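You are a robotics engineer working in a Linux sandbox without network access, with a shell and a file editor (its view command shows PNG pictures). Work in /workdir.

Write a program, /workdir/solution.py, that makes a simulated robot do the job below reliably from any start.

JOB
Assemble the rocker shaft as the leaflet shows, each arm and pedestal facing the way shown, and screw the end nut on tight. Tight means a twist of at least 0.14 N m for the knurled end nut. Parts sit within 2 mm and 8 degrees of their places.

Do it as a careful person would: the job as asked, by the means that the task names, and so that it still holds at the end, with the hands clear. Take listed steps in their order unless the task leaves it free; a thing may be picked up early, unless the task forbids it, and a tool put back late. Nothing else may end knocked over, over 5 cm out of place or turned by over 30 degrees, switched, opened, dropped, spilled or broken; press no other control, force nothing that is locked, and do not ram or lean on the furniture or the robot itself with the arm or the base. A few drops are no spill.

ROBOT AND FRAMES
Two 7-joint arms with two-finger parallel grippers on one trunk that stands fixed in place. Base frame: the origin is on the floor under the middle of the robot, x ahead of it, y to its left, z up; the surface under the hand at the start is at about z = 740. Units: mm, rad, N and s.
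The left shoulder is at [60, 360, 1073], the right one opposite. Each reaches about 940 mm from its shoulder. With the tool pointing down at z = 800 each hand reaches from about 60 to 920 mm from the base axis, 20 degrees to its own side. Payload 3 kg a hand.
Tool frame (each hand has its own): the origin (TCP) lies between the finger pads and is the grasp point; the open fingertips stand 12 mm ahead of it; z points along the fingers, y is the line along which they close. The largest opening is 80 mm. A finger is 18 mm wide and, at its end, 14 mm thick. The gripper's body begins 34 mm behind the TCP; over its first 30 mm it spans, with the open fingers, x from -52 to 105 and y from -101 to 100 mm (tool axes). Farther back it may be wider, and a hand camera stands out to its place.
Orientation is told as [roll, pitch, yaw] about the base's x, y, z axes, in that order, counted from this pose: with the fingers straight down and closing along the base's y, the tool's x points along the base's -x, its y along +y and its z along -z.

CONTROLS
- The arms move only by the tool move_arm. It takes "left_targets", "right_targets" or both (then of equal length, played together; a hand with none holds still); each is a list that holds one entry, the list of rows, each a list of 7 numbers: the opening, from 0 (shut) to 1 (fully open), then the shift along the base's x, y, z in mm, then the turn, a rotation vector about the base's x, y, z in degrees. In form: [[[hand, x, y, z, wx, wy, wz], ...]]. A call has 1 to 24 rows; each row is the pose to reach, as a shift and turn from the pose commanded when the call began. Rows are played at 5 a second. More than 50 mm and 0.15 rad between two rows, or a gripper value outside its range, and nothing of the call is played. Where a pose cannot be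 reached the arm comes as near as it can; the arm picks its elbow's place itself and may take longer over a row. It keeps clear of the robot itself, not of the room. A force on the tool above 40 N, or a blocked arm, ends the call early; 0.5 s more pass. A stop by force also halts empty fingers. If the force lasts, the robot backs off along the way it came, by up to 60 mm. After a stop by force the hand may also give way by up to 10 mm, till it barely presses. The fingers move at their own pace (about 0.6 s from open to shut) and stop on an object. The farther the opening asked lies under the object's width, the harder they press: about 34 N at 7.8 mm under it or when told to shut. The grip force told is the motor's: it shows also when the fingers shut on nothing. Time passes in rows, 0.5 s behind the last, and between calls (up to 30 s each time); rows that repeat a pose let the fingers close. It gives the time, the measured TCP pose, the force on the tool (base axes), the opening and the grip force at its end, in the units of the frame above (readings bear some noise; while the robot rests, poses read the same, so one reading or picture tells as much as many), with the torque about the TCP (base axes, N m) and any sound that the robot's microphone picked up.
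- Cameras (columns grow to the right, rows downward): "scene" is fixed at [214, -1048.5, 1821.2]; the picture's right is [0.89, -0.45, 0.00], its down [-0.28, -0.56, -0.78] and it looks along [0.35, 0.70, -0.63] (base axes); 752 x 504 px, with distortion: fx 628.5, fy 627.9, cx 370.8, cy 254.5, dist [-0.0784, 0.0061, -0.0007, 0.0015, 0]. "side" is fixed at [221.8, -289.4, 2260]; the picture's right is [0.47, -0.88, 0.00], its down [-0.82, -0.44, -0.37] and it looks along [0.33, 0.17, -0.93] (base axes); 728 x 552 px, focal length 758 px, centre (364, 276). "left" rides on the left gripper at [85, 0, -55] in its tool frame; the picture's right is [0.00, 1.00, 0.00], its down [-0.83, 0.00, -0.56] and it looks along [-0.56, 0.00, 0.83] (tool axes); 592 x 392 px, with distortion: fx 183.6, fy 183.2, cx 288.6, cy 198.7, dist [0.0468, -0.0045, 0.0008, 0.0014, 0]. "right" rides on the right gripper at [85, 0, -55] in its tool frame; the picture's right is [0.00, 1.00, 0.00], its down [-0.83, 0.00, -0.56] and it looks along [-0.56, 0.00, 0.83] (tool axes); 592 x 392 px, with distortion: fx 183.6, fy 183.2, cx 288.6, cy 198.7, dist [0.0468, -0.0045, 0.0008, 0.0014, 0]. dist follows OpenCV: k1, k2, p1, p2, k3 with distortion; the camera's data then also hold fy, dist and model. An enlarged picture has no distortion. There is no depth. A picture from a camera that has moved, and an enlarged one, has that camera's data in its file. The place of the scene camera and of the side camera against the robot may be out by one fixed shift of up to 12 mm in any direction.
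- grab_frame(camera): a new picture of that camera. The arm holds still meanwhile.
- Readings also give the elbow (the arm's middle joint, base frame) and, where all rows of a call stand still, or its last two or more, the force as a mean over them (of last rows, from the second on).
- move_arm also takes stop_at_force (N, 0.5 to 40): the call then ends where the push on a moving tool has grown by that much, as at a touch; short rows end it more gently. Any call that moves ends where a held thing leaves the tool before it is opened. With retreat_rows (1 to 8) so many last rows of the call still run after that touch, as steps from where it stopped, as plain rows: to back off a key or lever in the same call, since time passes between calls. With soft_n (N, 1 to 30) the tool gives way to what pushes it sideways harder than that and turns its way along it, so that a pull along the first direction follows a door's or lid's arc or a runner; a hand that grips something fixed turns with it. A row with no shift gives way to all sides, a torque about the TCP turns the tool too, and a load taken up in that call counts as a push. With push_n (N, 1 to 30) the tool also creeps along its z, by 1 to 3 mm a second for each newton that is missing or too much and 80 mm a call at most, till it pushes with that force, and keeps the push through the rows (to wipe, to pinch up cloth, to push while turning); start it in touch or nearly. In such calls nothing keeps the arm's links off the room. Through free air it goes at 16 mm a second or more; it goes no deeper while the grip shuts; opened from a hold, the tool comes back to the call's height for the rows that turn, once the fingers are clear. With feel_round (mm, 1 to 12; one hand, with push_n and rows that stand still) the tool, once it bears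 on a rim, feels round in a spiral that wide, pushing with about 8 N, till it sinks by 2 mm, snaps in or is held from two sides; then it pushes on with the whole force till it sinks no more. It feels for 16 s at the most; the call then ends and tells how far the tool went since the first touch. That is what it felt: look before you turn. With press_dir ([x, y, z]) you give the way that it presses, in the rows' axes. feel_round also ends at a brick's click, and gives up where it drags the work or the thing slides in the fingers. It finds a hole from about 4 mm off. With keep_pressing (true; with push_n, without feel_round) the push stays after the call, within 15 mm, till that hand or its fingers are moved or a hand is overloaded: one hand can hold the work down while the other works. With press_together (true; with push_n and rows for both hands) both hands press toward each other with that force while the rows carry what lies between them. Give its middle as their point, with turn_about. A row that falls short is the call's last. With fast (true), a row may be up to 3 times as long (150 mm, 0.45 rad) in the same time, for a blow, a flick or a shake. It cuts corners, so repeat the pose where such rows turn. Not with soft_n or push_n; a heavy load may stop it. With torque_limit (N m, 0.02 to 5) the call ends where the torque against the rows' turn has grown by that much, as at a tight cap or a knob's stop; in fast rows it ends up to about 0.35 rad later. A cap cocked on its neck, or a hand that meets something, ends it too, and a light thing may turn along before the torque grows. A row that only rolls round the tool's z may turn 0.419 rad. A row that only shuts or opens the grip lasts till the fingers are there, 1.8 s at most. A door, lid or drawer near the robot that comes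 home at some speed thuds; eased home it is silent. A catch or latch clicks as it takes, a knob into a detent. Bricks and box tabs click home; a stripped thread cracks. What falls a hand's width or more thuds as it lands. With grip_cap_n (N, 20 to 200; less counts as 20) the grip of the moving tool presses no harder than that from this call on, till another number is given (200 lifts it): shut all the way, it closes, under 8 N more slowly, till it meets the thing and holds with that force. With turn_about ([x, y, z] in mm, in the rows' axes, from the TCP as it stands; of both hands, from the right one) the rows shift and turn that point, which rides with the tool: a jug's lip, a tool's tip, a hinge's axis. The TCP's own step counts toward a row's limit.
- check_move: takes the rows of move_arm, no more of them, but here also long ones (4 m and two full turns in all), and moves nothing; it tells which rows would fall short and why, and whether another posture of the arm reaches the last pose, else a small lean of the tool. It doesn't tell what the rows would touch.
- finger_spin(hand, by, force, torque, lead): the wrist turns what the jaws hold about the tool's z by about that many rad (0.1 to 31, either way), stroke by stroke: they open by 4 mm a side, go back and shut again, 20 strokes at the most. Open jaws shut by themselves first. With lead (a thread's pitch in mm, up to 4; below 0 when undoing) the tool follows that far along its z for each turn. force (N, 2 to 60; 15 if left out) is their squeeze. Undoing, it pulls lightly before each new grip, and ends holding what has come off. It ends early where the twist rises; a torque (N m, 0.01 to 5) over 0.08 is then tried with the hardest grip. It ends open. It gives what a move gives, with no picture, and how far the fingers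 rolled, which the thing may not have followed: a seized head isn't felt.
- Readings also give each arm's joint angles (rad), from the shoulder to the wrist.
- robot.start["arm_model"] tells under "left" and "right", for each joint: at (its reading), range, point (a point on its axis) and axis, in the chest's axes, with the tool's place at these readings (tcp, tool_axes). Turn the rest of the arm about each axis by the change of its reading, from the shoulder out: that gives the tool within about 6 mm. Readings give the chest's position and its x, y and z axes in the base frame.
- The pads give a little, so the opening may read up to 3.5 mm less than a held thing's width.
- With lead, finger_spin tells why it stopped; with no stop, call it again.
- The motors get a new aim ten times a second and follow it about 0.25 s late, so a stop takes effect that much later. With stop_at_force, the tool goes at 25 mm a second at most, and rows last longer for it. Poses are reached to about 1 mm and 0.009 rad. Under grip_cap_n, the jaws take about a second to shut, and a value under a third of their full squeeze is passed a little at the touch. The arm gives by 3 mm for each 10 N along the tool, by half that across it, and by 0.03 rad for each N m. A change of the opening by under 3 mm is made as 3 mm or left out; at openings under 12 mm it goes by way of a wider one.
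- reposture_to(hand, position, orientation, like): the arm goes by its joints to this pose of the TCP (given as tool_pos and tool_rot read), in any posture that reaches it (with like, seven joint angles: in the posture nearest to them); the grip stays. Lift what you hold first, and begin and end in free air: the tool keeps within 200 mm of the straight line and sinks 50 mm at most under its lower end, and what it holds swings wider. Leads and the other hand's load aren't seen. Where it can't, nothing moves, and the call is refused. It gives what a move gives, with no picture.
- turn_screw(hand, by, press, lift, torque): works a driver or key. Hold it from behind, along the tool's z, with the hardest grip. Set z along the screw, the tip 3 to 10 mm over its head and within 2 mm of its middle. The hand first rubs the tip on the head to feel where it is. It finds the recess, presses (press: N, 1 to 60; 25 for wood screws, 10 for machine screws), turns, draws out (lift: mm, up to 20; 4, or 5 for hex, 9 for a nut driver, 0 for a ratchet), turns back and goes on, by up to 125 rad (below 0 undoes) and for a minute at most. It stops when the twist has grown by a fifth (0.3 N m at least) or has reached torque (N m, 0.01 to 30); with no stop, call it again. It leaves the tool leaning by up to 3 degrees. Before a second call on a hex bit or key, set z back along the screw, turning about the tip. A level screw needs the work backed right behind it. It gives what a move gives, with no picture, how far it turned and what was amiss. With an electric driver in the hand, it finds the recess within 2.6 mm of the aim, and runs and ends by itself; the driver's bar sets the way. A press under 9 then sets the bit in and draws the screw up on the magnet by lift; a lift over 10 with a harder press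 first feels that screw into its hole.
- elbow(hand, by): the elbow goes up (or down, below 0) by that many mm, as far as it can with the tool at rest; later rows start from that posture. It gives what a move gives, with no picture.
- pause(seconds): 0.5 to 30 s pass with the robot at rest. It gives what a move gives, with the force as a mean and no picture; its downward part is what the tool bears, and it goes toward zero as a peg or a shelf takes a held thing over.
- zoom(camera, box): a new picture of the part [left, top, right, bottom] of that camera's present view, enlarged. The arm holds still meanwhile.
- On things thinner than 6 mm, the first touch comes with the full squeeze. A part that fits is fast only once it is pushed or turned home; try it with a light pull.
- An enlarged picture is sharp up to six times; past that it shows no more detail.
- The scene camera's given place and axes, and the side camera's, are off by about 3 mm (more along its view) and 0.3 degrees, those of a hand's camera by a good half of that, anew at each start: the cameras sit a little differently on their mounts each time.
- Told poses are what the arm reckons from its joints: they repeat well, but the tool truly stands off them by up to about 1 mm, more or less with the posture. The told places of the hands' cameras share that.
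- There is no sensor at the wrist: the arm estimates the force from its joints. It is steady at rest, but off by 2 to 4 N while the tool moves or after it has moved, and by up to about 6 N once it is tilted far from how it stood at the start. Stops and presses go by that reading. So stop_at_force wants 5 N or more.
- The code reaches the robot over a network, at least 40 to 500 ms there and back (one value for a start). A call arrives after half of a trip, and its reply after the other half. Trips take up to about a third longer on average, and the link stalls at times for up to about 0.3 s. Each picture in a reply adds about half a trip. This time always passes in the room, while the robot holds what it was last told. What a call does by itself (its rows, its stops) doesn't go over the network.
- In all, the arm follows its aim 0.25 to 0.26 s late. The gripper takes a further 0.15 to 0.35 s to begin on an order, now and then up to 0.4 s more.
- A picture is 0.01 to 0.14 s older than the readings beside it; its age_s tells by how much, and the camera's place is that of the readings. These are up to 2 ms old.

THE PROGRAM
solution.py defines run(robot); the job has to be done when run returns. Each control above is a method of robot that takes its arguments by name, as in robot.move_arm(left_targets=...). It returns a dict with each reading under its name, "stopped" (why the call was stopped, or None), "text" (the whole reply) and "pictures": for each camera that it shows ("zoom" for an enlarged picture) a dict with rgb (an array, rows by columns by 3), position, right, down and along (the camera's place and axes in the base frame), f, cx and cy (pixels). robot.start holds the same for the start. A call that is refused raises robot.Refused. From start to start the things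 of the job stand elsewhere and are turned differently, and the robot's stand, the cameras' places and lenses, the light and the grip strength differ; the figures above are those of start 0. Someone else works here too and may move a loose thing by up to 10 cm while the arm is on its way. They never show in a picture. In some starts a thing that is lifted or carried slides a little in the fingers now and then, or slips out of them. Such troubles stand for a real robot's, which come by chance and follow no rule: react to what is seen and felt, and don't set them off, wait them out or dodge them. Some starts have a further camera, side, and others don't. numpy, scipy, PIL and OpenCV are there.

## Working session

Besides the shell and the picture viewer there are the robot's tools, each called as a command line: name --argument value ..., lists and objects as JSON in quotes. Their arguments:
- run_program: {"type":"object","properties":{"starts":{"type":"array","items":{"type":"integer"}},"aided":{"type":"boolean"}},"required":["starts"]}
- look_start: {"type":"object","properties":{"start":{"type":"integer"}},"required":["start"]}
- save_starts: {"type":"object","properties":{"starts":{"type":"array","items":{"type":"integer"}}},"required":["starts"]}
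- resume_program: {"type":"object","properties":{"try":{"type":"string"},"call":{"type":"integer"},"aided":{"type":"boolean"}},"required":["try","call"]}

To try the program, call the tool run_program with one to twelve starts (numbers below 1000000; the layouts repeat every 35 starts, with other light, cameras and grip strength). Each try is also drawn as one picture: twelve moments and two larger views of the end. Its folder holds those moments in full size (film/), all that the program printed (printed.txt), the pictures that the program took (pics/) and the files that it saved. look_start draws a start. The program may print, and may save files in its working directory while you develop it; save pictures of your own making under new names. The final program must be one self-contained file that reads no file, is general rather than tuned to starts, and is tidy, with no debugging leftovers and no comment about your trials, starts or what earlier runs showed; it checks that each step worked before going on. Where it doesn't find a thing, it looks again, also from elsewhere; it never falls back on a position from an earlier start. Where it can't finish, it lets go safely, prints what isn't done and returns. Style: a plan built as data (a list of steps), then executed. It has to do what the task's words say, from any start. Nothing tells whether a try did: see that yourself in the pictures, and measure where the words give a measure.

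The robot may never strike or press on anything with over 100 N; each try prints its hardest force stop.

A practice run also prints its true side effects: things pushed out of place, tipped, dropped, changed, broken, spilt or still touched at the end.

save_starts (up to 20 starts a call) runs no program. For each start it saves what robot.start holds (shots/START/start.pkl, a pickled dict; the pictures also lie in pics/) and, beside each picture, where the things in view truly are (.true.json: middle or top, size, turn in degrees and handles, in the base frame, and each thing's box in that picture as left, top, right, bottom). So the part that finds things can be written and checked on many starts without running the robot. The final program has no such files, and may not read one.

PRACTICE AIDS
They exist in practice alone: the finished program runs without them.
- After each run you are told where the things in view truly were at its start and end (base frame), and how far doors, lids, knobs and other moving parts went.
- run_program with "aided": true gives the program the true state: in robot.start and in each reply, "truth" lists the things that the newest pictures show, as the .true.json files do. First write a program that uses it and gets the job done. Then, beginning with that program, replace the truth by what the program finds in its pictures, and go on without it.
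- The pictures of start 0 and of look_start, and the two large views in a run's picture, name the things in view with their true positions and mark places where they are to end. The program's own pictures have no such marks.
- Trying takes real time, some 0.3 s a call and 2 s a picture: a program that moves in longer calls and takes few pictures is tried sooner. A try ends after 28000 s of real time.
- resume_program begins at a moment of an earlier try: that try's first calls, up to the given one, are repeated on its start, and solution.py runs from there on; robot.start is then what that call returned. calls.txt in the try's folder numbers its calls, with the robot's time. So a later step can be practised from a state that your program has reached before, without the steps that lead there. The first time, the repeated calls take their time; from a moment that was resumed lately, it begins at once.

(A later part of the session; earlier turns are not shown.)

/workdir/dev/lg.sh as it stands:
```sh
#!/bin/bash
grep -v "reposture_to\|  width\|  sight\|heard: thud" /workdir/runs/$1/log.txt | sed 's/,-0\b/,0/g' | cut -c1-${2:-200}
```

View /tmp/m.png

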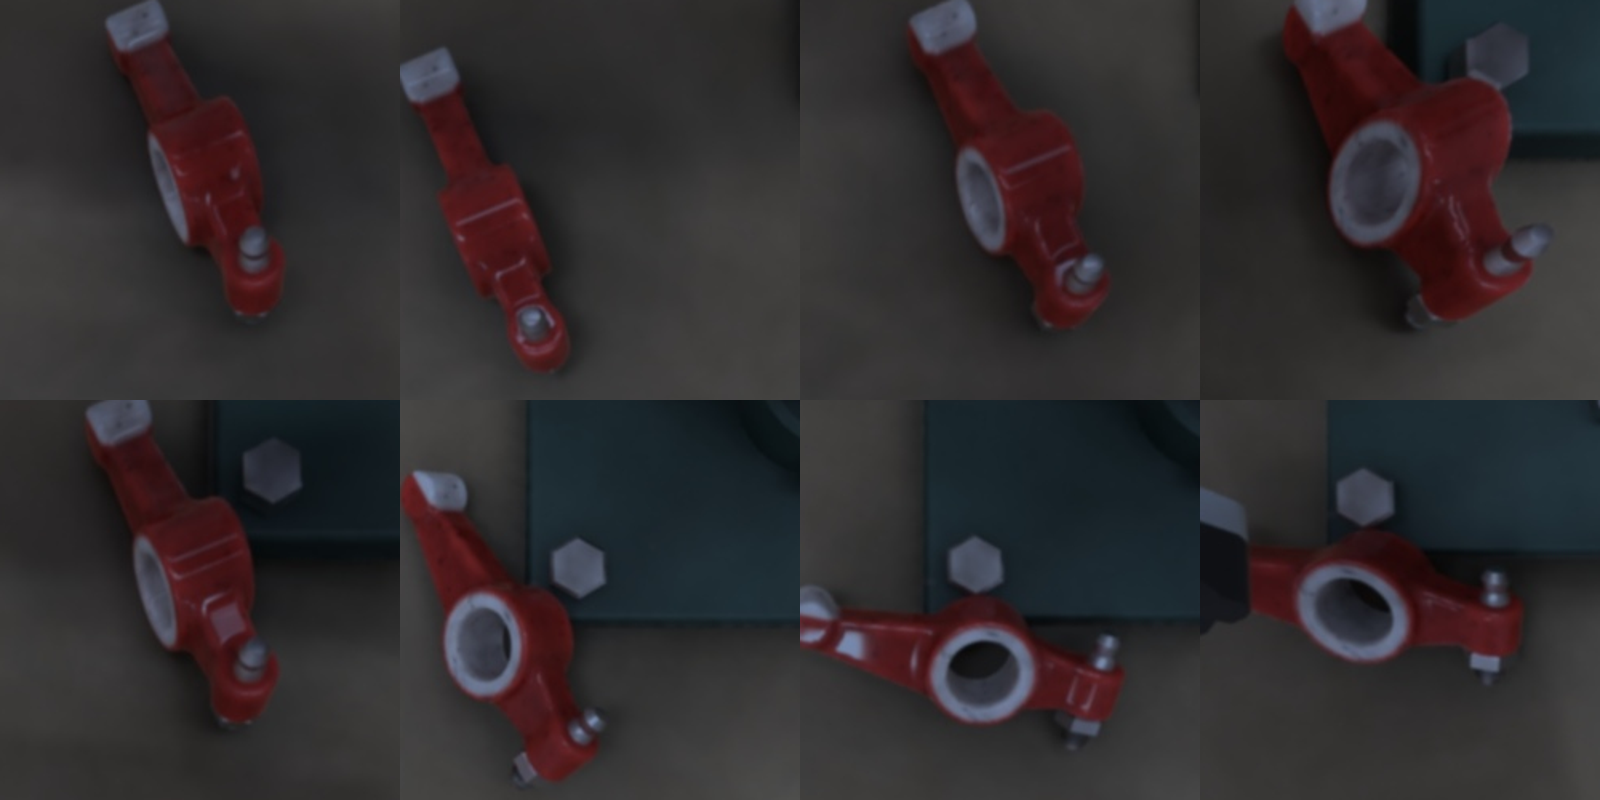

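```bash
cd /workdir && bash dev/lg.sh 032_start187 200 | awk 'NR>20' | grep -v "   load\|   let go" | head -130
```

```text
 208 c125 TAKE red arm left (761.9,370.8,756.0|-128,0,0) open 42.0 cost 6.5 to (670.0,120.8,931.0|-90,0,0)
 244 c145   seat v015_stand red arm dz 0.4 turn -0 tilt 0
 263 c156   saw v016_top pedestal(524.6,71.8,740.0|-178,0,0)err(0.6,0.5,0|0)
 263 c156 TAKE pedestal right (524.6,71.8,759.0|-178,0,0) open 44.0 cost 4.8 to (670.5,120.3,927.0|0,0,0)
 302 c177   seat v019_stand pedestal dz 0.4 turn 1 tilt 0
 317 c187   saw v020_top blue arm(707.6,280.1,740.0|14,0,0)err(0.1,0.3,0|1)
 317 c187 TAKE blue arm left (707.6,280.1,756.0|-76,0,0) open 42.0 cost 6.6 to (669.6,120.0,931.0|-90,0,0)
 331 c193    stop: move_arm stopped in row 14 (left hand): the held thing left the tool; the commanded pose is now the ('l', [697.8, 232.5, 979.0], [0.6, 0.7, 0.1])
 331 c193 PRINT thread blue arm - the blue arm slipped from the fingers
 331 c193 RECOVER ['(697.8,232.5,979.0|-89,0,0)', '(400.0,-520.0,1100.2|0,0,0)']
 340 c198   seat v021_stand blue arm None
 340 c198 look_over [698. 232. 740.]
 343 c206   saw v022_top pedestal(637.4,275.7,740.0|-151,0,0) pedestal(559.4,287.6,740.0|137,0,0)
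 343 c206 look_over [699. 270. 740.]
 347 c214   saw v023_top pedestal(560.2,288.8,740.0|103,0,0) pedestal(637.2,276.7,740.0|174,0,0)
 347 c214 look_over [780. 250. 740.]
 352 c222   saw v024_top blue arm(638.2,276.4,758.0|-82,0,0)UPSET179
 352 c222 look_over [779. 181. 740.]
 357 c230   saw v025_top blue arm(638.3,276.4,758.0|-82,0,0)UPSET179
 357 c230 look_over [560. 250. 740.]
 362 c238   saw v026_top pedestal(558.3,287.3,740.0|-36,0,0)
 362 c238 look_over [780.  61. 740.]
 368 c246   saw v027_top washer(710.0,-65.8,755.0|0,0,0)
 368 c246 look_over [780.   0. 740.]
 372 c254   saw v028_top washer(704.4,-128.9,755.0|0,0,0) washer(710.0,-65.1,755.0|0,0,0) washer(644.5,-123.5,755.0|-0,0,0)
 372 c254 look_over [780. 480. 740.]
 378 c262   saw v029_top
 378 c262 look_over [700. -30. 740.]
 385 c270   saw v030_top washer(704.7,-129.0,755.0|-0,0,0) washer(710.3,-65.1,755.0|0,0,0) washer(644.9,-123.7,755.0|-0,0,0) end nut(568.5,-119.8,740.0|-0,0,0) spring(579.5,-16.1,739.7|-0,0,0)
 385 c270 look_over [560.   0. 740.]
 390 c278   saw v031_top washer(705.0,-130.1,755.0|0,0,0) washer(710.6,-66.2,755.0|0,0,0) washer(644.8,-124.6,755.0|-0,0,0) pedestal(418.3,1.6,740.0|169,0,0) end nut(568.6,-121.3,740.0|-0,0,0) spring(
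 390 c278 look_over [560. 480. 740.]
 398 c287   saw v032_top red arm(592.3,477.9,740.0|27,0,0)
 398 c287 look_over [380. 250. 740.]
 405 c296   saw v033_top
 405 c296 look_over [380.   0. 740.]
 412 c305   saw v034_top pedestal(418.9,1.4,740.0|170,0,0)
 412 c305 look_over [380. 480. 740.]
 420 c314   saw v035_top
 420 c314 look_over [ 780. -250.  740.]
 431 c325   saw v036_top washer(702.7,-129.2,755.0|0,0,0) washer(642.7,-123.9,755.0|0,0,0)
 431 c325 look_over [ 560. -250.  740.]
 436 c333   saw v037_top washer(702.4,-129.9,755.0|-0,0,0) washer(642.7,-124.7,755.0|0,0,0) end nut(566.9,-120.5,740.0|0,0,0)
 436 c333 look_over [ 380. -250.  740.]
 440 c341   saw v038_top
 440 c341 look_over [ 780. -480.  740.]
 445 c349   saw v039_top
 445 c349 look_over [ 560. -480.  740.]
 452 c358   saw v040_top
 452 c358 look_over [ 380. -480.  740.]
 456 c366   saw v041_top
 468 c374   saw v042_top spring(631.4,274.5,739.7|0,0,0)
 468 c374 look_over [638. 276. 740.]
 485 c387   saw v043_top pedestal(636.1,276.5,740.0|175,0,0) pedestal(558.7,287.8,740.0|138,0,0)
 485 c387 look_over [780.  61. 740.]
 491 c395   saw v044_top washer(710.1,-65.8,755.0|-0,0,0)
 491 c395 look_over [779. 181. 740.]
 496 c403   saw v045_top blue arm(638.1,276.4,758.0|-82,0,0)UPSET180
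 514 c414   saw v046_top
 514 c414 look_over [638. 276. 740.]
 531 c427   saw v047_top pedestal(636.2,276.3,740.0|175,0,0) pedestal(558.7,287.7,740.0|138,0,0)
 531 c427 look_over [780.  61. 740.]
 537 c435   saw v048_top washer(709.6,-65.8,755.0|0,0,0)
 537 c435 look_over [779. 181. 740.]
 542 c443   saw v049_top blue arm(638.1,276.7,758.0|-82,0,0)UPSET180
 560 c454   saw v050_top spring(631.3,275.1,739.7|0,0,0)
 560 c454 look_over [638. 277. 740.]
 577 c467   saw v051_top pedestal(635.9,276.3,740.0|175,0,0) pedestal(558.7,287.6,740.0|138,0,0)
 577 c467 look_over [780.  61. 740.]
 583 c475   saw v052_top washer(709.7,-65.4,755.0|-0,0,0)
 583 c475 look_over [779. 181. 740.]
 588 c483   saw v053_top blue arm(638.2,277.1,758.0|-82,0,0)UPSET179
 606 c494   saw v054_top spring(631.0,275.1,739.7|0,0,0)
 606 c494 look_over [638. 277. 740.]
 623 c507   saw v055_top pedestal(636.2,276.5,740.0|175,0,0) pedestal(558.7,287.9,740.0|137,0,0)
 623 c507 look_over [780.  61. 740.]
 629 c515   saw v056_top washer(709.5,-65.8,755.0|0,0,0)
 629 c515 look_over [779. 181. 740.]
 633 c523   saw v057_top blue arm(638.2,276.4,758.0|-82,0,0)UPSET179
 652 c534   saw v058_top end nut(636.1,275.5,740.0|0,0,0)
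 652 c534 look_over [638. 276. 740.]
 669 c547   saw v059_top pedestal(635.9,276.3,740.0|175,0,0) pedestal(558.7,287.6,740.0|138,0,0)
 669 c547 look_over [780.  61. 740.]
 675 c555   saw v060_top washer(709.6,-65.9,755.0|0,0,0)
 675 c555 look_over [779. 181. 740.]
 680 c563   saw v061_top blue arm(637.9,276.5,758.0|-82,0,0)UPSET179
 698 c574   saw v062_top
 698 c574 look_over [638. 276. 740.]
 715 c587   saw v063_top pedestal(636.8,276.3,740.0|175,0,0) pedestal(559.3,287.6,740.0|138,0,0)
 715 c587 look_over [780.  61. 740.]
 722 c596   saw v064_top washer(709.8,-65.3,755.0|0,0,0)
 722 c596 look_over [779. 181. 740.]
 726 c604   saw v065_top blue arm(637.8,276.6,758.0|-82,0,0)UPSET179
 745 c615   saw v066_top
 745 c615 look_over [638. 277. 740.]
 762 c628   saw v067_top pedestal(636.1,276.3,740.0|174,0,0) pedestal(558.8,287.6,740.0|137,0,0)
 762 c628 look_over [780.  61. 740.]
 768 c636   saw v068_top washer(709.8,-65.5,755.0|0,0,0)
 768 c636 look_over [779. 181. 740.]
 772 c644   saw v069_top blue arm(638.4,276.7,758.0|-82,0,0)UPSET179
 791 c655   saw v070_top spring(631.2,275.1,739.7|0,0,0)
 791 c655 look_over [638. 277. 740.]
 808 c668   saw v071_top pedestal(635.7,276.4,740.0|174,0,0) pedestal(558.4,287.9,740.0|138,0,0)
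 808 c668 PRINT thread blue arm - the part is not where it was seen
 808 c668 RECOVER ['(603.5,277.2,999.4|0,0,0)', '(399.5,-519.6,1099.8|-0,0,0)']
 813 c671   seat v072_stand blue arm None
 813 c671 look_over [780.  61. 740.]
 816 c679   saw v073_top washer(710.1,-65.4,755.0|-0,0,0)
 816 c679 look_over [779. 181. 740.]
 821 c687   saw v074_top blue arm(637.7,276.7,758.0|-82,0,0)UPSET180
 839 c698   saw v075_top
 839 c698 look_over [638. 277. 740.]
 857 c711   saw v076_top pedestal(559.3,287.7,740.0|136,0,0) pedestal(637.3,276.5,740.0|174,0,0)
 857 c711 look_over [780.  61. 740.]
 862 c719   saw v077_top washer(710.1,-65.8,755.0|0,0,0)
 862 c719 look_over [779. 181. 740.]
 866 c727   saw v078_top blue arm(638.0,276.4,758.0|-82,0,0)UPSET180
 885 c738   saw v079_top
 885 c738 look_over [638. 276. 740.]
 902 c751   saw v080_top pedestal(559.4,288.0,740.0|136,0,0) pedestal(637.3,276.9,740.0|175,0,0)
 902 c751 look_over [780.  61. 740.]
 908 c759   saw v081_top washer(709.9,-65.5,755.0|0,0,0)
 908 c759 look_over [779. 181. 740.]
 912 c767   saw v082_top blue arm(637.8,276.7,758.0|-82,0,0)UPSET179
 930 c778   saw v083_top spring(631.0,275.2,739.7|0,0,0)
 930 c778 look_over [638. 277. 740.]
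 948 c791   saw v084_top pedestal(559.2,287.9,740.0|136,0,0) pedestal(637.2,276.7,740.0|175,0,0)
 948 c791 look_over [780.  61. 740.]
 954 c799   saw v085_top washer(709.8,-65.5,755.0|0,0,0)
 954 c799 look_over [779. 181. 740.]
```

```bash
cd /workdir && cat src/f_hand.py dev/hook.py dev/resume.py dev/e12.py
```

```text
# --------------------------------------------------------------------------------------- hands

class Trouble(Exception):
    """Something went wrong that a fresh look may mend."""


class Slip(Trouble):
    """A part fell from the fingers over a place on the table."""

    def __init__(self, text, place):
        super().__init__(text)
        self.place = place


class Hand:
    """One arm with its gripper and its camera."""

    def __init__(self, robot, name):
        self.robot, self.name = robot, name
        self.arm = Kinematics(robot.start["arm_model"][name], robot.start["chest position"])
        self.picture = robot.start["pictures"][name]
        self.mount = np.eye(4)
        self.mount[:3] = np.transpose([(0, 1, 0), (-0.8272, 0, -0.5619), (-0.5619, 0, 0.8272), (85, 0, -55)])
        self.side = np.sign(self.arm.shoulder[1])
        self.rest = tool_frame((400, 520 * self.side, 1100))
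        self.opening = OPEN
        self.load = None        # the part that it holds, posed in the tool frame
        self.failures = []      # poses that it failed to get to or to work at, in the present step
        self.table_tone = 0.0   # how the table looks to its camera
        self.read(robot.start)

    def read(self, reply):
        name = self.name
        self.pose = tool_frame(reply[f"{name}_tool_pos"], *np.degrees(reply[f"{name}_tool_rot"])[::-1])
        self.width = reply[f"{name}_gripper_width"]
        self.joints = np.array(reply[f"{name}_joint angles"])

    def is_resting(self):
        return gap(self.pose, self.rest) < 20

    def effort(self, poses):
        """A cost for fetching this hand, turning it and reaching across the body."""
        turn = np.abs(self.arm.angles(poses)[:, 0] - self.arm.angles(self.pose[None])[0, 0])
        across = np.maximum(-self.side * poses[:, 1, 3] - 100, 0)
        return 0.7 * self.is_resting() + turn / 200 + across / 50 + self.reluctance(poses)

    def reluctance(self, poses):
        """A cost for being near a pose that has failed."""
        offs = (np.abs(poses - pose) for pose in self.failures)
        return sum(6 * ((norm(off[:, :2, 3]) < 25) & (off[:, :3, :3].max((1, 2)) < 0.25)) for off in offs)

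    def load_balls(self):
        return self.load and load_balls(self.load.kind.shape, self.load.pose)

    def call(self, control, **arguments):
        """Uses a control of the robot and tells why it stopped early, if it did."""
        try:
            reply = getattr(self.robot, control)(**arguments)
        except self.robot.Refused as refusal:
            raise Trouble(f"{control} was refused: {refusal}") from refusal
        self.read(reply)
        if self.load and (self.width < 5 or "left the tool" in (reply["stopped"] or "")):
            name, self.load = self.load.kind.name, None
            raise Slip(f"the {name} slipped from the fingers", np.r_[self.pose[:2, 3], TABLE])
        return reply["stopped"]

    def play(self, poses, **options):
        """Goes through the poses and tells why it stopped early, if it did."""
        for first in range(0, len(poses), 20):
            batch = np.array([*poses[first:first + 20]])
            batch = batch[[*range(len(batch)), -1]]
            turns = Rotation.from_matrix(batch[:, :3, :3] @ self.pose[:3, :3].T).as_rotvec(degrees=True)
            rows = np.c_[np.full(len(batch), min(self.opening / OPEN, 1)), (batch - self.pose)[:, :3, 3], turns]
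            stopped = self.call("move_arm", **{f"{self.name}_targets": [rows.tolist()]}, **options)
            miss = difference(self.pose, batch[-1])
            if stopped or norm(miss[:3]) > 6 or norm(miss[3:]) > 0.04:
                return stopped or "it fell short"
        return None

    def follow(self, poses, **options):
        """Goes through poses that lie in free air."""
        stopped = self.play(poses, **options)
        if stopped:
            raise Trouble(f"the {self.name} arm did not get there: {stopped}")

    def go(self, pose, step=40):
        self.follow(self.arm.line(self.pose, pose, step))

    def feel(self, pose, force=10, step=4):
        """Goes slowly to a pose, or until it meets something; tells why it stopped early, if it did."""
        return self.play(self.arm.line(self.pose, pose, step), stop_at_force=force)

    def jaws(self, opening):
        self.opening = opening
        self.play([self.pose] * 3)

    def lift_elbow(self):
        """Brings the arm back to the posture that the plans reckon with, if it has strayed from it."""
        joints, reached, _ = self.arm.solve(self.pose[None])
        if reached[0] and np.abs(joints[0] - self.joints).max() > 0.15:
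            orientation = np.radians(wrapped(self.arm.angles(self.pose[None])[0, ::-1]))
            self.call("reposture_to", hand=self.name, position=self.pose[:3, 3].tolist(),
                      orientation=orientation.tolist(), like=joints[0].tolist())

    def zoom(self, window):
        """An enlarged picture and its lens."""
        picture = self.robot.zoom(camera=self.name, box=[int(edge) for edge in window])["pictures"]["zoom"]
        return picture["rgb"], lens_of(picture)

    def window(self, points):
        """The part of the camera's picture that shows the points, as its two corners; or None."""
        local = apply(inverse(self.pose @ self.mount), points)
        local = local[local[:, 2] > 0.4 * norm(local)]
        if not len(local):
            return None
        pixels = cv2.projectPoints(local, np.zeros(3), np.zeros(3), lens_of(self.picture),
                                   np.array(self.picture["dist"]))[0][:, 0]
        size = self.picture["rgb"].shape[1::-1]
        low, high = np.clip([pixels.min(0) - 4, pixels.max(0) + 4], 0, size)
        return (low, high) if (high - low).min() > 16 else None

    def sees(self, poses, points):
        """Whether, from each of the poses, the camera sees all the points past the gripper and its load."""
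        view = View(self.picture["rgb"], self.mount, lens_of(self.picture))
        view.hide(gripper(self.width), np.eye(4), 6)
        view.hide(self.load.kind.shape, self.load.pose, 6)
        return sample(view.clear, view.project((points - poses[:, None, :3, 3]) @ poses[:, :3, :3])).min(1) > 0.5

    def masked(self, view):
        view.hide(gripper(self.width), self.pose, 4)
        view.tone -= self.table_tone
        return view

    def close_up(self, points):
        """A view of the points."""
        window = self.window(points)
        if window is None:
            raise Trouble(f"the {self.name} camera does not face the work")
        rgb, lens = self.zoom(np.ravel(window))
        return self.masked(View(rgb, self.pose @ self.mount, lens))

    def overlook(self, area, scale):
        """A view straight down on an area (near, far, right, left), joined from enlarged pictures."""
        camera = self.pose @ self.mount
        points = box(np.linspace(*area[:2], 30), np.linspace(*area[2:], 30), (TABLE,))
        window = self.window(points)
        if window is None:
            raise Trouble(f"the {self.name} camera does not face the table")
        enlarge = min(4.5, scale * norm(points.mean(0) - camera[:3, 3]) / self.picture["f"])
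        counts = np.int32(np.ceil(enlarge * (window[1] - window[0]) / self.picture["rgb"].shape[1::-1]))
        size = (window[1] - window[0] - 6) / counts
        tiles = [self.zoom([*(window[0] + size * cell), *(window[0] + size * cell + size + 6)])
                 for cell in np.ndindex(*counts)]
        return self.masked(from_above(tiles, camera, area, scale))

    def learn_table(self, view):
        """Takes the table's tone from a view that shows mostly table."""
        tone = np.median(view.tone[view.clear], axis=0)
        self.table_tone += tone
        view.tone -= tone
        level_out(view)

    def calibrate(self):
        """Finds the camera's true place on the gripper from its view of the open jaws."""
        rgb, lens = self.zoom((165, 190, 415, 355))
        view = View(rgb, self.mount, lens)
        view.tone = np.minimum(view.tone, np.percentile(view.tone, 3) + 0.6)
        jaws, _ = best_of(fit([view], PADS, frame(depth * self.mount[:3, 2]), (2, 2, 2, 0, 0, 0))
                          for depth in range(-10, 11, 2))
        jaws, share = fit([view], PADS, jaws, (1, 1, 1, 0, 0, 0))
        if share > 0.8:
            self.mount = shifted(self.mount, -jaws[:3, 3])


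def lens_of(picture):
    return np.array([[picture["f"], 0, picture["cx"]], [0, picture["f"], picture["cy"]], [0, 0, 1]])
# ---- dev hooks: log to log.txt, keep data for offline work
import pickle as _pk, time as _tm, traceback as _tb
_CAP=1400; _LOG=open('log.txt','w'); _S={'t':0,'truth':{},'n':0,'calls':0}; _DATA=[]
_NAME={'shaft washer':'washer','red rocker arm':'red arm','blue rocker arm':'blue arm','shaft pedestal':'pedestal','spacer spring':'spring','knurled end nut':'end nut'}
def _log(*a): print('%4.0f c%d'%(_S['t'],_S['calls']),*a,file=_LOG,flush=True)
def _p(T):
    a=Rotation.from_matrix(T[:3,:3]*((-1,1,-1) if T[2,2]<-0.05 else 1)).as_euler('ZYX',degrees=True)
    return '(%.1f,%.1f,%.1f|%.0f,%.0f,%.0f)'%(*T[:3,3],*a)
def _truth():
    out=[]
    for t in _S['truth']:
        if t['name'] in _NAME:
            k=_NAME[t['name']]; o={'red arm':(6.3,2.2),'blue arm':(6.3,2.2),'pedestal':(0,-8)}.get(k,(0,0)); a=np.radians(t['yaw'])
            c=np.array(t['centre'][:2])+[o[0]*np.cos(a)-o[1]*np.sin(a),o[0]*np.sin(a)+o[1]*np.cos(a)]
            out.append((k,frame((*c,t['foot_top_z'][0]),t['yaw']+90)))
    return out
class _R:
    def __init__(s,r): s.r=r; s.start=r.start; s.Refused=r.Refused
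    def __getattr__(s,n):
        def f(**k):
            _S['calls']+=1
            if _S['calls']>_CAP: raise RuntimeError('call cap')
            r=getattr(s.r,n)(**k); _S['t']=r.get('t',_S['t']); _S['last']=r
            if n=='zoom':
                T=r.get('truth') or []; _S['truth']=T['things'] if isinstance(T,dict) else T; _S['seen']=_S.get('seen',[])+list(_S['truth'])
            if r['stopped']: _log('   stop:',n,r['stopped'][:90],*[(h[0],np.round(r[h+'_tool_pos'],1).tolist(),r.get(h+'_force')) for h in HANDS if h+'_targets' in k or k.get('hand')==h])
            if n in('finger_spin','reposture_to'): _log('  ',n,[l[:200] for l in r['text'].split('\n') if not l.startswith(('left','right','chest','t:'))])
            for l in r['text'].split('\n'):
                if 'sound' in l or 'thud' in l or 'crack' in l: _log('   heard:',l[:120])
            return r
        return f
def _wrap(cls,name,before=None,after=None):
    f=getattr(cls,name)
    def g(s,*a,**k):
        if before: before(s,*a,**k)
        r=f(s,*a,**k)
        if after: after(r,s,*a,**k)
        return r
    g.__name__=name; setattr(cls,name,g)
def _cmp(p):
    _S['truth']=_S.get('seen',[]); T=_truth()
    if not T: return ''
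    k,q=min(T,key=lambda x:gap(x[1],p.pose)); e=(p.pose-q)[:3,3]
    return 'err(%.1f,%.1f,%.0f|%.0f)%s'%(*e,wrapped(heading(p.pose)-heading(q))*p.kind.facing,'' if k==p.kind.name else ' IS '+k)
def _save(tag,view,**k):
    _S['n']+=1; n='v%03d_%s'%(_S['n'],tag)
    cv2.imwrite(n+'.jpg',(np.exp(view.tone+(4.45 if view.tone.mean()<2 else 0))-10).clip(0,255).astype(np.uint8)[...,::-1],[cv2.IMWRITE_JPEG_QUALITY,96])
    _DATA.append(dict(name=n,offset=4.45,camera=view.camera,lens=view.lens,clear=np.packbits(view.clear),truth=[t for t in _S.get('seen',[])],**k)); return n
def _noted(r,s,v,*a,**k):
    _log('  saw',_S['v'],*[f'{p.kind.name}{_p(p.pose)}{"" if p.is_upright() else "UPSET%d"%tilt(p.pose)}{_cmp(p)}' for p in r]); _S['seen']=[]
def _pre_note(s,v,*a,**k): _S['v']=_save('top',v,stand=s.stand,cards=[c[1] for c in s.cards],stack=[(p.kind.name,p.pose) for p in s.stack])
_wrap(Job,'note',_pre_note,_noted)
_wrap(Job,'grip',lambda s,g:_log('TAKE',g.part.kind.name,g.hand.name,_p(g.pose),'open',g.opening,'cost %.1f'%g.cost,'to',_p(g.target@inverse(g.held))),lambda r,s,g:_log('  width',g.hand.width))
_wrap(Job,'slide',lambda s,w:_log('SLIDE',w.part.kind.name,w.hand.name,_p(w.pose),w.shift.round(),'cost %.1f clear %.0f'%(w.cost,s.room(w.part).check(w.hand.arm,w.pose[None],80)[0][0])))
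_wrap(Job,'look_over',lambda s,p:_log('look_over',np.round(p)))
_wrap(Job,'recover',lambda s,t:_log('RECOVER',[_p(h.pose) for h in s.hands]))
def _pre_load(s,g): _S['held']=g.held.copy()
def _post_load(r,s,g):
    h=g.hand
    d=difference(np.eye(4),h.load.pose@inverse(_S['held']))
    _log('  load',_save('load',_S['close'],tool=h.pose,held=_S['held'],kind=h.load.kind.name,stand=s.stand),d[:3].round(1),np.degrees(d[3:]).round(1),'share %.2f'%_S['share'])
_wrap(Job,'look_at_load',_pre_load,_post_load)
_wrap(Hand,'close_up',None,lambda r,*a:_S.update(close=r))
_wrap(Job,'let_go',lambda s,h:_log('  let go',_p(h.pose),_p(h.pose@h.load.pose),'F',_S['last'].get(h.name+'_force')))
_wrap(Job,'stand_view',None,lambda r,s,*a:_S.update(sv=_save('stand',r,stand=s.stand,stack=[(p.kind.name,p.pose) for p in s.stack])))
_wrap(Job,'on_shaft',None,lambda r,s,k:_log('  seat',_S['sv'],k.name,r and 'dz %.1f turn %.0f tilt %.0f'%(r.pose[2,3]-TABLE-s.seat(),s.turn_of(r),tilt(r.pose))))
def _arms(r,s):
    T=[t for t in _S['truth'] if 'rocker arm' in t['name'] and norm(np.array(t['centre'][:2])-s.stand[:2,3])<15]
    _log('  arms',_S['sv'],[round(s.turn_of(p),1) for p in s.stack if p.kind.shape is ARM],'true',[t['yaw']+90 for t in sorted(T,key=lambda t:t['centre'][2])])
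_wrap(Job,'worst_arm',None,_arms)
_wrap(Job,'push_arm',None,lambda r,s,p,d:_log('  pushed',p.kind.name,round(p.pose[2,3]),s.errand[0].name,_p(s.errand[1]),[round(v,1) for v in d.values()]))
def _pre_sight(s,h,a): _S['stand']=s.stand; _S['close']=None
def _post_sight(r,s,h,a):
    if _S['close'] is None: return _log('  no sight')
    _log('  sight',_save('sight',_S['close'],stand=_S['stand'],tool=h.pose,hand=h.name),h.name,_p(h.pose),'stand',np.round(s.stand[:2,3],2),'moved',np.round((s.stand-_S['stand'])[:2,3],1),'share %.2f'%_S['best'])
_wrap(Job,'sight_shaft',_pre_sight,_post_sight)
_wrap(Job,'tighten',lambda s,h,**k:_S.update(nut=h.load.pose) or _log('  nut from',_p(h.pose@h.load.pose)),lambda r,s,h,**k:_log('  nut at',_p(h.pose@_S['nut']),r,h.width))
_best=best_of
def best_of(x):
    r=_best(x); _S['best']=r[1]; return r
_fit=fit
def fit(*a):
    r=_fit(*a); _S['share']=r[1]; return r
_wrap(Job,'make_room',lambda s:_log('stand',_p(s.stand),'cards',[_p(c[1]) for c in s.cards],len(s.loose)))
PLAN=[(getattr(Job,a.__name__),*r) for a,*r in PLAN]
_run=run; _print=print
def print(*a,**k):
    if 'file' not in k: _log('PRINT',*a); a=[str(x)[:150] for x in a]
    _print(*a,**k)
def run(robot):
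    t=_tm.time()
    try: _run(_R(robot))
    finally: _pk.dump(_DATA,open('data.pkl','wb')); _print('real %.0f s'%(_tm.time()-t))
# dev: go on from a moment of an earlier try; _DONE parts are on the shaft
_fs=find_stand; _J={}
def find_stand(v):
    s=_fs(v); j=_J['job']; j.stand=s; j.stack=[]
    for n in STACK[:_DONE]: j.add_to_stack(KINDS[n])
    return s
_init=Job.__init__
def _i(s,*a):
    r=a[0]; r.start=dict(r.start,pictures={h:r.grab_frame(camera=h)['pictures'][h] for h in HANDS})
    _init(s,*a); _J['job']=s; s.disturbed={KINDS[n] for n in _DIST}; s.pegs=[frame((*p,755)) for p in _PEGS]
    for h in s.hands: h.opening=h.width; h.play(h.arm.line(h.pose,raised(h.pose,1000),30))
Job.__init__=_i
PLAN=[PLAN[0]]+PLAN[2+_DONE:][:_STEPS]
_DONE=10; _DIST=["washer"]; _STEPS=9; _PEGS=[(810,-277),(828,-215),(752,-260),(770,-199)]
```

```bash
cd /workdir && python3 -c "
from PIL import Image
ims=[Image.open(f'runs/032_start187/v{n:03d}_top.jpg') for n in (20,22,24,42,43,26)]
W=Image.new('RGB',(1500,1000))
for k,i in enumerate(ims):
    W.paste(i.resize((500,500)),(500*(k%3),500*(k//3)))
W.save('/tmp/m.png')"; bash dev/lg.sh 032_start187 200 | awk 'NR>150' | grep -v "   load\|   let go\|look_over" | tail -75 | cut -c1-170; ls dev
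```

```text
 948 c791   saw v084_top pedestal(559.2,287.9,740.0|136,0,0) pedestal(637.2,276.7,740.0|175,0,0)
 954 c799   saw v085_top washer(709.8,-65.5,755.0|0,0,0)
 958 c807   saw v086_top blue arm(637.8,276.6,758.0|-82,0,0)UPSET179
 976 c818   saw v087_top spring(631.1,274.9,739.7|0,0,0)
 994 c831   saw v088_top pedestal(559.7,287.9,740.0|136,0,0) pedestal(637.5,276.6,740.0|174,0,0)
 999 c839   saw v089_top washer(710.1,-65.2,755.0|0,0,0)
1004 c847   saw v090_top blue arm(637.8,276.8,758.0|-82,0,0)UPSET179
1023 c858   saw v091_top
1041 c871   saw v092_top pedestal(637.0,276.7,740.0|174,0,0) pedestal(559.2,288.1,740.0|144,0,0)
1047 c879   saw v093_top washer(709.7,-65.4,755.0|-0,0,0)
1051 c887   saw v094_top blue arm(638.1,276.8,758.0|-82,0,0)UPSET179
1069 c898   saw v095_top spring(631.2,275.1,739.7|0,0,0)
1087 c911   saw v096_top pedestal(559.3,287.7,740.0|136,0,0) pedestal(637.3,276.6,740.0|175,0,0)
1092 c919   saw v097_top washer(709.7,-65.4,755.0|0,0,0)
1097 c927   saw v098_top blue arm(637.9,276.5,758.0|-82,0,0)UPSET179
1115 c938   saw v099_top spring(631.5,275.0,739.7|0,0,0)
1132 c951   saw v100_top pedestal(559.8,287.9,740.0|144,0,0) pedestal(637.6,276.5,740.0|174,0,0)
1139 c959   saw v101_top washer(709.9,-65.8,755.0|0,0,0)
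1144 c967   saw v102_top blue arm(638.1,276.9,758.0|-82,0,0)UPSET180
1162 c978   saw v103_top
1181 c991   saw v104_top pedestal(559.7,287.9,740.0|136,0,0) pedestal(637.6,276.7,740.0|175,0,0)
1181 c991 PRINT thread blue arm - the part is not where it was seen
1181 c991 RECOVER ['(663.3,276.9,1000.2|-0,0,0)', '(400.0,-519.9,1100.0|0,0,0)']
1186 c994   seat v105_stand blue arm None
1190 c1002   saw v106_top washer(710.1,-65.4,755.0|0,0,0)
1194 c1010   saw v107_top blue arm(638.0,277.0,758.0|-82,0,0)UPSET179
1212 c1021   saw v108_top spring(631.2,275.3,739.7|0,0,0)
1230 c1034   saw v109_top blue arm(637.9,276.5,758.0|-82,0,0)UPSET179
1230 c1034 TAKE blue arm right (635.0,275.7,757.7|17,-26,0) open 42.0 cost 27.7 to (440.0,-129.2,787.3|-90,77,0)
1290 c1062   saw v110_top blue arm(452.9,-144.4,740.0|-29,0,0)err(0.1,0.8,0|0) pedestal(418.2,0.5,740.0|171,0,0)err(0.3,-1.1,0|1) spring(578.5,-17.4,739.7|0,0,0)err(0.5,0
1310 c1073   saw v111_top blue arm(452.9,-144.1,740.0|-28,0,0)err(0.0,0.5,0|1)
1310 c1073 TAKE blue arm left (452.9,-144.1,756.0|-118,0,0) open 42.0 cost 7.7 to (669.6,120.0,931.0|-90,0,0)
1345 c1093   seat v114_stand blue arm dz 0.6 turn 1 tilt 0
1350 c1099   saw v115_top washer(709.4,-65.1,755.0|-0,0,0)err(0.4,0.9,0|0)
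1350 c1099 TAKE washer left (709.4,-65.1,763.0|-0,0,0) open 44.0 cost 5.4 to (670.4,120.3,916.0|0,0,0)
1379 c1117   seat v118_stand washer dz 1.3 turn -0 tilt 0
1384 c1123   saw v119_top spring(579.0,-16.8,739.7|0,0,0)err(1.0,0.2,0|-0)
1384 c1123 TAKE spring left (579.0,-16.8,759.7|0,0,0) open 39.0 cost 5.1 to (670.2,120.6,928.0|0,0,0)
1397 c1129    stop: move_arm stopped in row 15 (left hand): the held thing left the tool; the commanded pose is now the ('l', [672.6, 67.9, 981.9], [-2.3, 0.0, 1.7])
1397 c1129 PRINT thread spring - the spring slipped from the fingers
1397 c1129 RECOVER ['(672.6,67.9,981.9|0,0,0)', '(400.4,-520.0,1100.1|-0,0,0)']
1403 c1134   seat v120_stand spring None
1405 c1142   saw v121_top
1410 c1150   saw v122_top washer(704.7,-129.5,755.0|-0,0,0)err(0.7,0.5,0|0) washer(644.8,-124.3,755.0|-0,0,0)err(0.8,0.3,0|0) end nut(568.3,-120.3,740.0|-0,0,0)err(1.3,0.
1415 c1158   saw v123_top
1419 c1166   saw v124_top washer(704.1,-129.0,755.0|-0,0,0)err(0.1,0.0,0|0) washer(644.1,-123.6,755.0|-0,0,0)err(0.1,0.4,0|0)
1425 c1175   saw v125_top washer(705.5,-130.5,755.0|-0,0,0)err(1.5,-1.5,0|0) washer(645.2,-125.0,755.0|-0,0,0)err(1.2,-1.0,0|0) pedestal(418.5,1.3,740.0|169,0,0)err(0.6,0
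1431 c1183   saw v126_top
1435 c1191   saw v127_top blue arm(560.2,288.6,740.0|-147,0,0)err(1.4,0.4,0|1)
1448 c1199   saw v128_top spring(521.0,-201.8,751.4|45,90,0)UPSET89err(-7.0,-7.8,12|-0)
1448 c1199 TAKE spring left (531.9,-190.8,758.6|-135,-26,0) open 39.0 cost 12.0 to (480.0,113.9,759.0|-90,50,0)
1468 c1208    stop: move_arm stopped in row 8 (left hand): the force on the tool changed by as much as was asked; the c ('l', [480.5, 114.6, 760.4], [0.3, 2.3, 0.3])
1495 c1222   saw v129_top spring(480.7,116.6,739.7|0,0,0)err(-0.3,0.4,0|0)
1495 c1222 TAKE spring right (480.7,116.6,759.7|84,0,0) open 39.0 cost 5.6 to (670.2,120.6,928.0|-6,0,0)
1529 c1242   seat v132_stand spring dz 0.1 turn -0 tilt 0
1534 c1248   saw v133_top washer(702.9,-129.4,755.0|0,0,0)err(-1.1,0.4,0|0)
1534 c1248 TAKE washer right (702.9,-129.4,763.0|0,0,0) open 44.0 cost 5.4 to (669.4,120.3,916.0|0,0,0)
1566 c1267   seat v136_stand washer dz 0.1 turn 0 tilt 0
1581 c1277   saw v137_top blue arm(559.2,288.0,740.0|-147,0,0)err(0.4,0.2,0|1)
1581 c1277 TAKE blue arm left (560.5,286.0,757.4|-57,20,0) open 42.0 cost 9.1 to (669.5,122.8,932.4|90,20,0)
1620 c1296   seat v140_stand blue arm dz 0.2 turn -0 tilt 0
1632 c1304   saw v141_top pedestal(418.0,1.0,740.0|169,0,0)err(0.1,0.6,0|-1)
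1632 c1304 TAKE pedestal left (419.2,0.8,758.9|169,-9,0) open 44.0 cost 6.2 to (668.6,120.6,926.9|0,-9,0)
1673 c1325   seat v144_stand pedestal dz 0.7 turn 1 tilt 0
1680 c1332   saw v145_top red arm(591.7,477.8,740.0|28,0,0)err(-0.2,0.3,0|0)
1680 c1332 TAKE red arm left (591.7,477.8,756.0|-62,0,0) open 42.0 cost 8.4 to (670.0,120.7,931.0|-90,0,0)
1715 c1351   seat v148_stand red arm dz 0.4 turn 1 tilt 0
1721 c1357   saw v149_top washer(644.1,-124.0,755.0|0,0,0)err(0.1,0.0,0|0)
1721 c1357 TAKE washer left (644.1,-124.0,763.0|0,0,0) open 44.0 cost 7.7 to (670.4,120.3,936.0|0,0,0)
1752 c1376   seat v152_stand washer dz 0.3 turn 0 tilt 0
1755 c1379   arms v153_stand [-1.1, 1.3, 0.0, 1.8] true [-2.0, 1.0, 0.0, 1.0]
1761 c1386   saw v154_top end nut(567.9,-120.4,740.0|-0,0,0)err(0.9,0.6,0|0)
1761 c1386 TAKE end nut left (567.9,-120.4,758.0|-0,0,0) open 42.0 cost 4.1 to (670.1,120.6,960.0|0,0,0)
1784 c1400    stop: move_arm stopped in row 7 (left hand): the force on the tool changed by as much as was asked; the c ('l', [670.7, 120.3, 952.5], [0.1, -1.1, 0.3])
1784 c1400   nut from (670.9,120.4,934.3|0,0,0)
a.png
aid.py
b.png
base.py
build.py
cal008.npy
cards.pkl
cards.py
cards2.pkl
e1.py
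e10.py
e11.py
e12.py
e13.py
e14.py
e2.py
e3.py
e4.py
e5.py
e6.py
e7.py
e8.py
e9.py
ed.py
fake.py
hook.py
lg.sh
lib.py
old_kin.py
resume.py
sheet.py
sim.py
simpatch.py
stands.py
surv.py
t1.py
t10.py
t11.py
t12.py
t13.py
t14.py
t15.py
t16.py
t17.py
t18.py
t19.py
t2.py
t20.py
t21.py
t22.py
t23.py
t24.py
t25.py
t26.py
t27.py
t28.py
t29.py
t3.py
t30.py
t31.py
t32.py
t33.py
t34.py
t35.py
t36.py
t37.py
t38.py
t39.py
t4.py
t40.py
t41.py
t42.py
t43.py
t44.py
t45.py
t46.py
t47.py
t48.py
t49.py
t5.py
t50.py
t51.py
t52.py
t6.py
t7.py
t8.py
t9.py
t_kin.py
top.py
tri.py
truth.py
world.py
```

View /tmp/m.png

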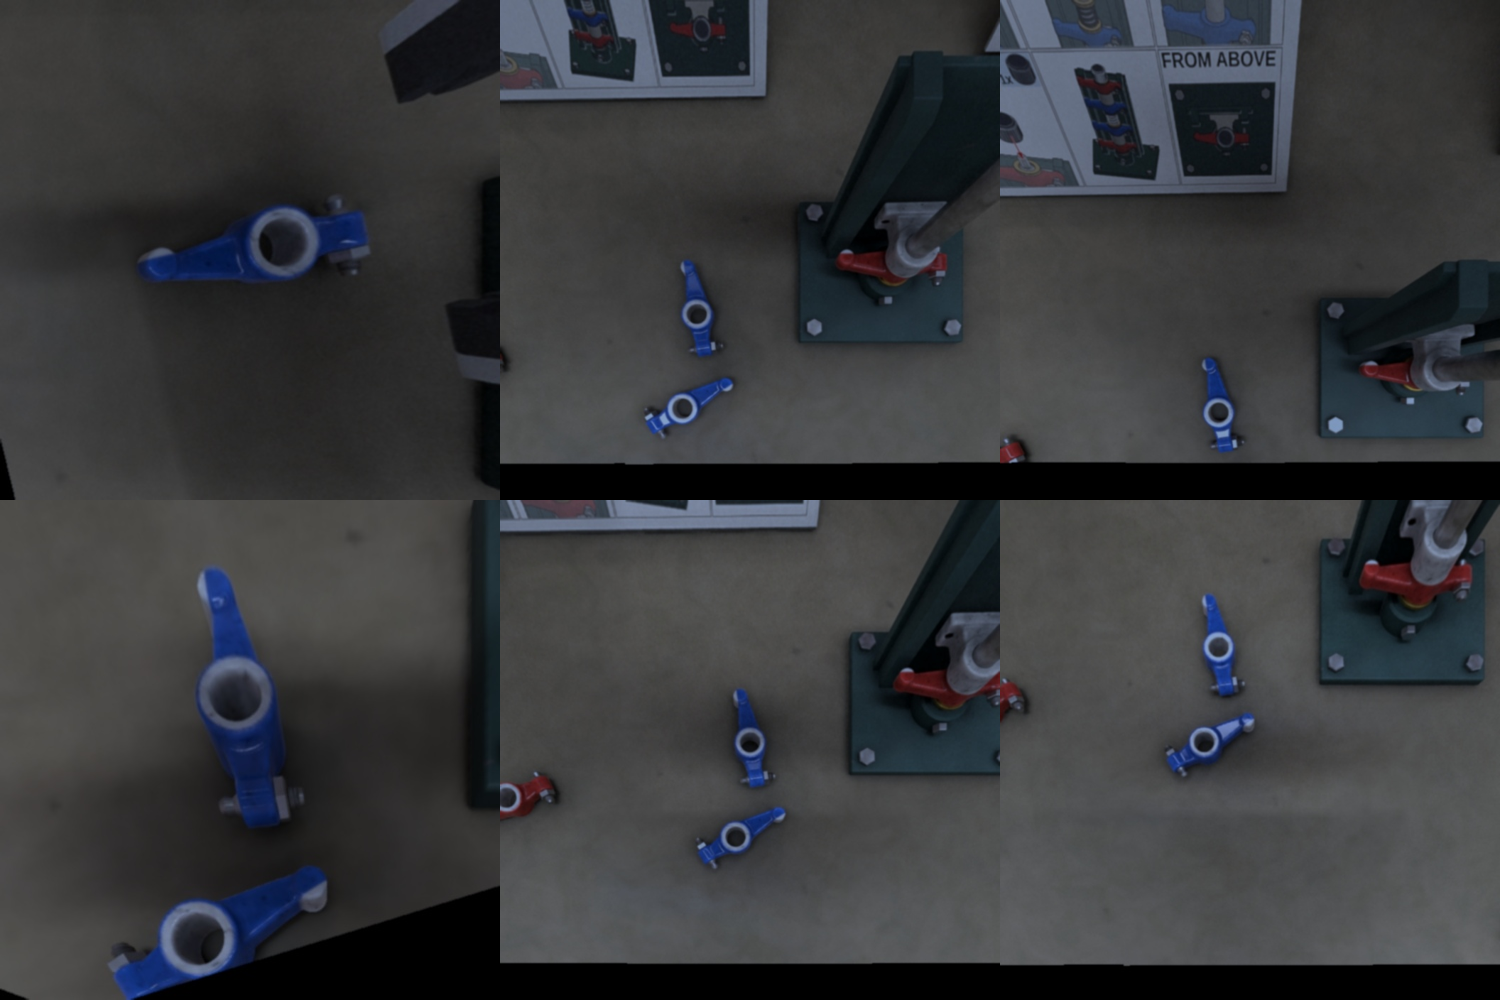

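```bash
cd /workdir && cat dev/lib.py | head -40; cat dev/ed.py; cat src/a_base.py | sed -n 1,115p
```

```text
import glob,json,sys,time,pickle,os
sys.path.insert(0,'/workdir/dev')
def source(upto='z'):
    return '\n\n'.join(open(f).read() for f in sorted(glob.glob('/workdir/src/*.py')) if os.path.basename(f)[0]<=upto)
open('/tmp/all.py','w').write(source())
exec(compile(source(),'/tmp/all.py','exec'))
from sheet import sheet
from PIL import Image
def loadpic(p):
    d=json.load(open(p+'.json'))
    d['rgb']=np.array(Image.open(p+'.png').convert('RGB'))
    return d
def cam_of(d):
    c=np.eye(4); c[:3]=np.transpose([d[k] for k in ('right','down','along','position')]); return c
def lens_of(d): return np.array([[d['f'],0,d['cx']],[0,d['f'],d['cy']],[0,0,1.]])
def view_of(d):
    v=View(d['rgb'],cam_of(d),lens_of(d)); return v
def rgb_of(view): return (np.exp(view.tone+(4.45 if view.tone.mean()<2 else 0))-10).clip(0,255).astype(np.uint8)
def draw(view,items,k=1,img=None,gain=1):
    im=rgb_of(view) if img is None else img
    im=(im*float(gain)).clip(0,255).astype(np.uint8)
    im=cv2.resize(im,None,fx=k,fy=k,interpolation=cv2.INTER_CUBIC)
    for it in items:
        shape,pose=it[:2]; col=it[2] if len(it)>2 else (0,255,0)
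        p,n=outline(view,shape,pose,4/k)
        for u,v in (view.project(apply(pose,p))+0.5)*k-0.5: cv2.circle(im,(int(round(u)),int(round(v))),0 if k<2 else 1,col,-1)
    return im
def crop(im,view,P,half,k=1):
    u,v=((view.project(np.array(P,float))+.5)*k).astype(int); h=int(half*view.scale(np.array(P,float))*k)
    return cv2.getRectSubPix(im,(2*h,2*h),(float(u),float(v)))
def saved(run):
    D=pickle.load(open(run+'/data.pkl','rb'))
    for d in D:
        d['run']=run
    return D
def saved_view(d):
    rgb=cv2.imread(d['run']+'/'+d['name']+'.jpg')[...,::-1].astype(np.float32)
    v=View(rgb,d['camera'],d['lens']); v.tone=np.log(rgb+10)-d.get('offset',0)
    v.clear=np.unpackbits(d['clear'])[:rgb.shape[0]*rgb.shape[1]].reshape(rgb.shape[:2])>0
    return v
def sub(p,*pairs):
    p=__import__('os').path.join('/workdir',p); s=open(p).read()
    for a,b in pairs:
        assert s.count(a)==1,(p,a,s.count(a))
        s=s.replace(a,b)
    open(p,'w').write(s)
"""Assembles the rocker shaft: finds each part, threads it on the shaft and screws the nut on.

Lengths are in mm and poses are 4 x 4 matrices in the base frame. A part's own frame has its
origin in the middle of the bore's lower end and z along the bore; on the shaft its x points
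at the guide and its y to the left.
"""
import copy
import itertools
from dataclasses import dataclass, field, replace

import cv2
import numpy as np
from scipy.spatial.transform import Rotation

TABLE = 740.0
OPEN = 80.0
HANDS = ("left", "right")
UP = np.array([0.0, 0.0, 1.0])


# ------------------------------------------------------------------------------------ geometry

def frame(position=(0, 0, 0), yaw=0.0, pitch=0.0, roll=0.0):
    """A pose from a position and angles in degrees."""
    pose = np.eye(4)
    pose[:3, :3] = Rotation.from_euler("xyz", [roll, pitch, yaw], degrees=True).as_matrix()
    pose[:3, 3] = position
    return pose


def tool_frame(position=(0, 0, 0), yaw=0.0, pitch=0.0, roll=0.0):
    """A tool pose. At zero angles the fingers point down; a positive pitch lifts the camera."""
    return frame(position, yaw, pitch, roll) @ np.diag([-1.0, 1.0, -1.0, 1.0])


def tool_frames(angles):
    """Tool poses at the origin for many rows of yaw, pitch and roll."""
    poses = np.tile(np.eye(4), (len(angles), 1, 1))
    poses[:, :3, :3] = Rotation.from_euler("ZYX", angles, degrees=True).as_matrix() * (-1, 1, -1)
    return poses


def grid(*axes):
    return np.array(list(itertools.product(*axes)), float)


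def shifted(pose, shift):
    moved = np.array(pose, float)
    moved[..., :3, 3] += shift
    return moved


def raised(poses, z):
    """The poses, lifted to at least that height."""
    higher = np.array(poses)
    higher[..., 2, 3] = np.maximum(higher[..., 2, 3], z)
    return higher


def apply(pose, points):
    return np.asarray(points, float) @ pose[:3, :3].T + pose[:3, 3]


def inverse(pose):
    return np.linalg.inv(pose)


def nudged(pose, step):
    """The pose after a shift and a turn (a rotation vector in rad), both in its own axes."""
    delta = np.eye(4)
    delta[:3, :3] = Rotation.from_rotvec(step[3:]).as_matrix()
    delta[:3, 3] = step[:3]
    return pose @ delta


def difference(start, end):
    """The step that nudges one pose onto another."""
    delta = inverse(start) @ end
    return np.r_[delta[:3, 3], Rotation.from_matrix(delta[:3, :3]).as_rotvec()]


def heading(pose):
    return float(np.degrees(np.arctan2(pose[1, 0], pose[0, 0])))


def lean(pose):
    """The angle in degrees between a pose's z and the vertical, either way up."""
    return np.degrees(np.arccos(np.minimum(1.0, np.abs(pose[..., 2, 2]))))


def tilt(pose):
    """The angle in degrees between a pose's z and straight up."""
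    return np.degrees(np.arccos(np.clip(pose[..., 2, 2], -1, 1)))


def wrapped(degrees):
    return (degrees + 180.0) % 360.0 - 180.0


def norm(vectors):
    return np.linalg.norm(vectors, axis=-1)


def dot(first, second):
    return np.sum(first * second, axis=-1)


def unit(vectors):
    return vectors / np.maximum(norm(vectors)[..., None], 1e-9)


def gap(first, second):
    """The level distance between two poses."""
    return float(norm(first[:2, 3] - second[:2, 3]))
```

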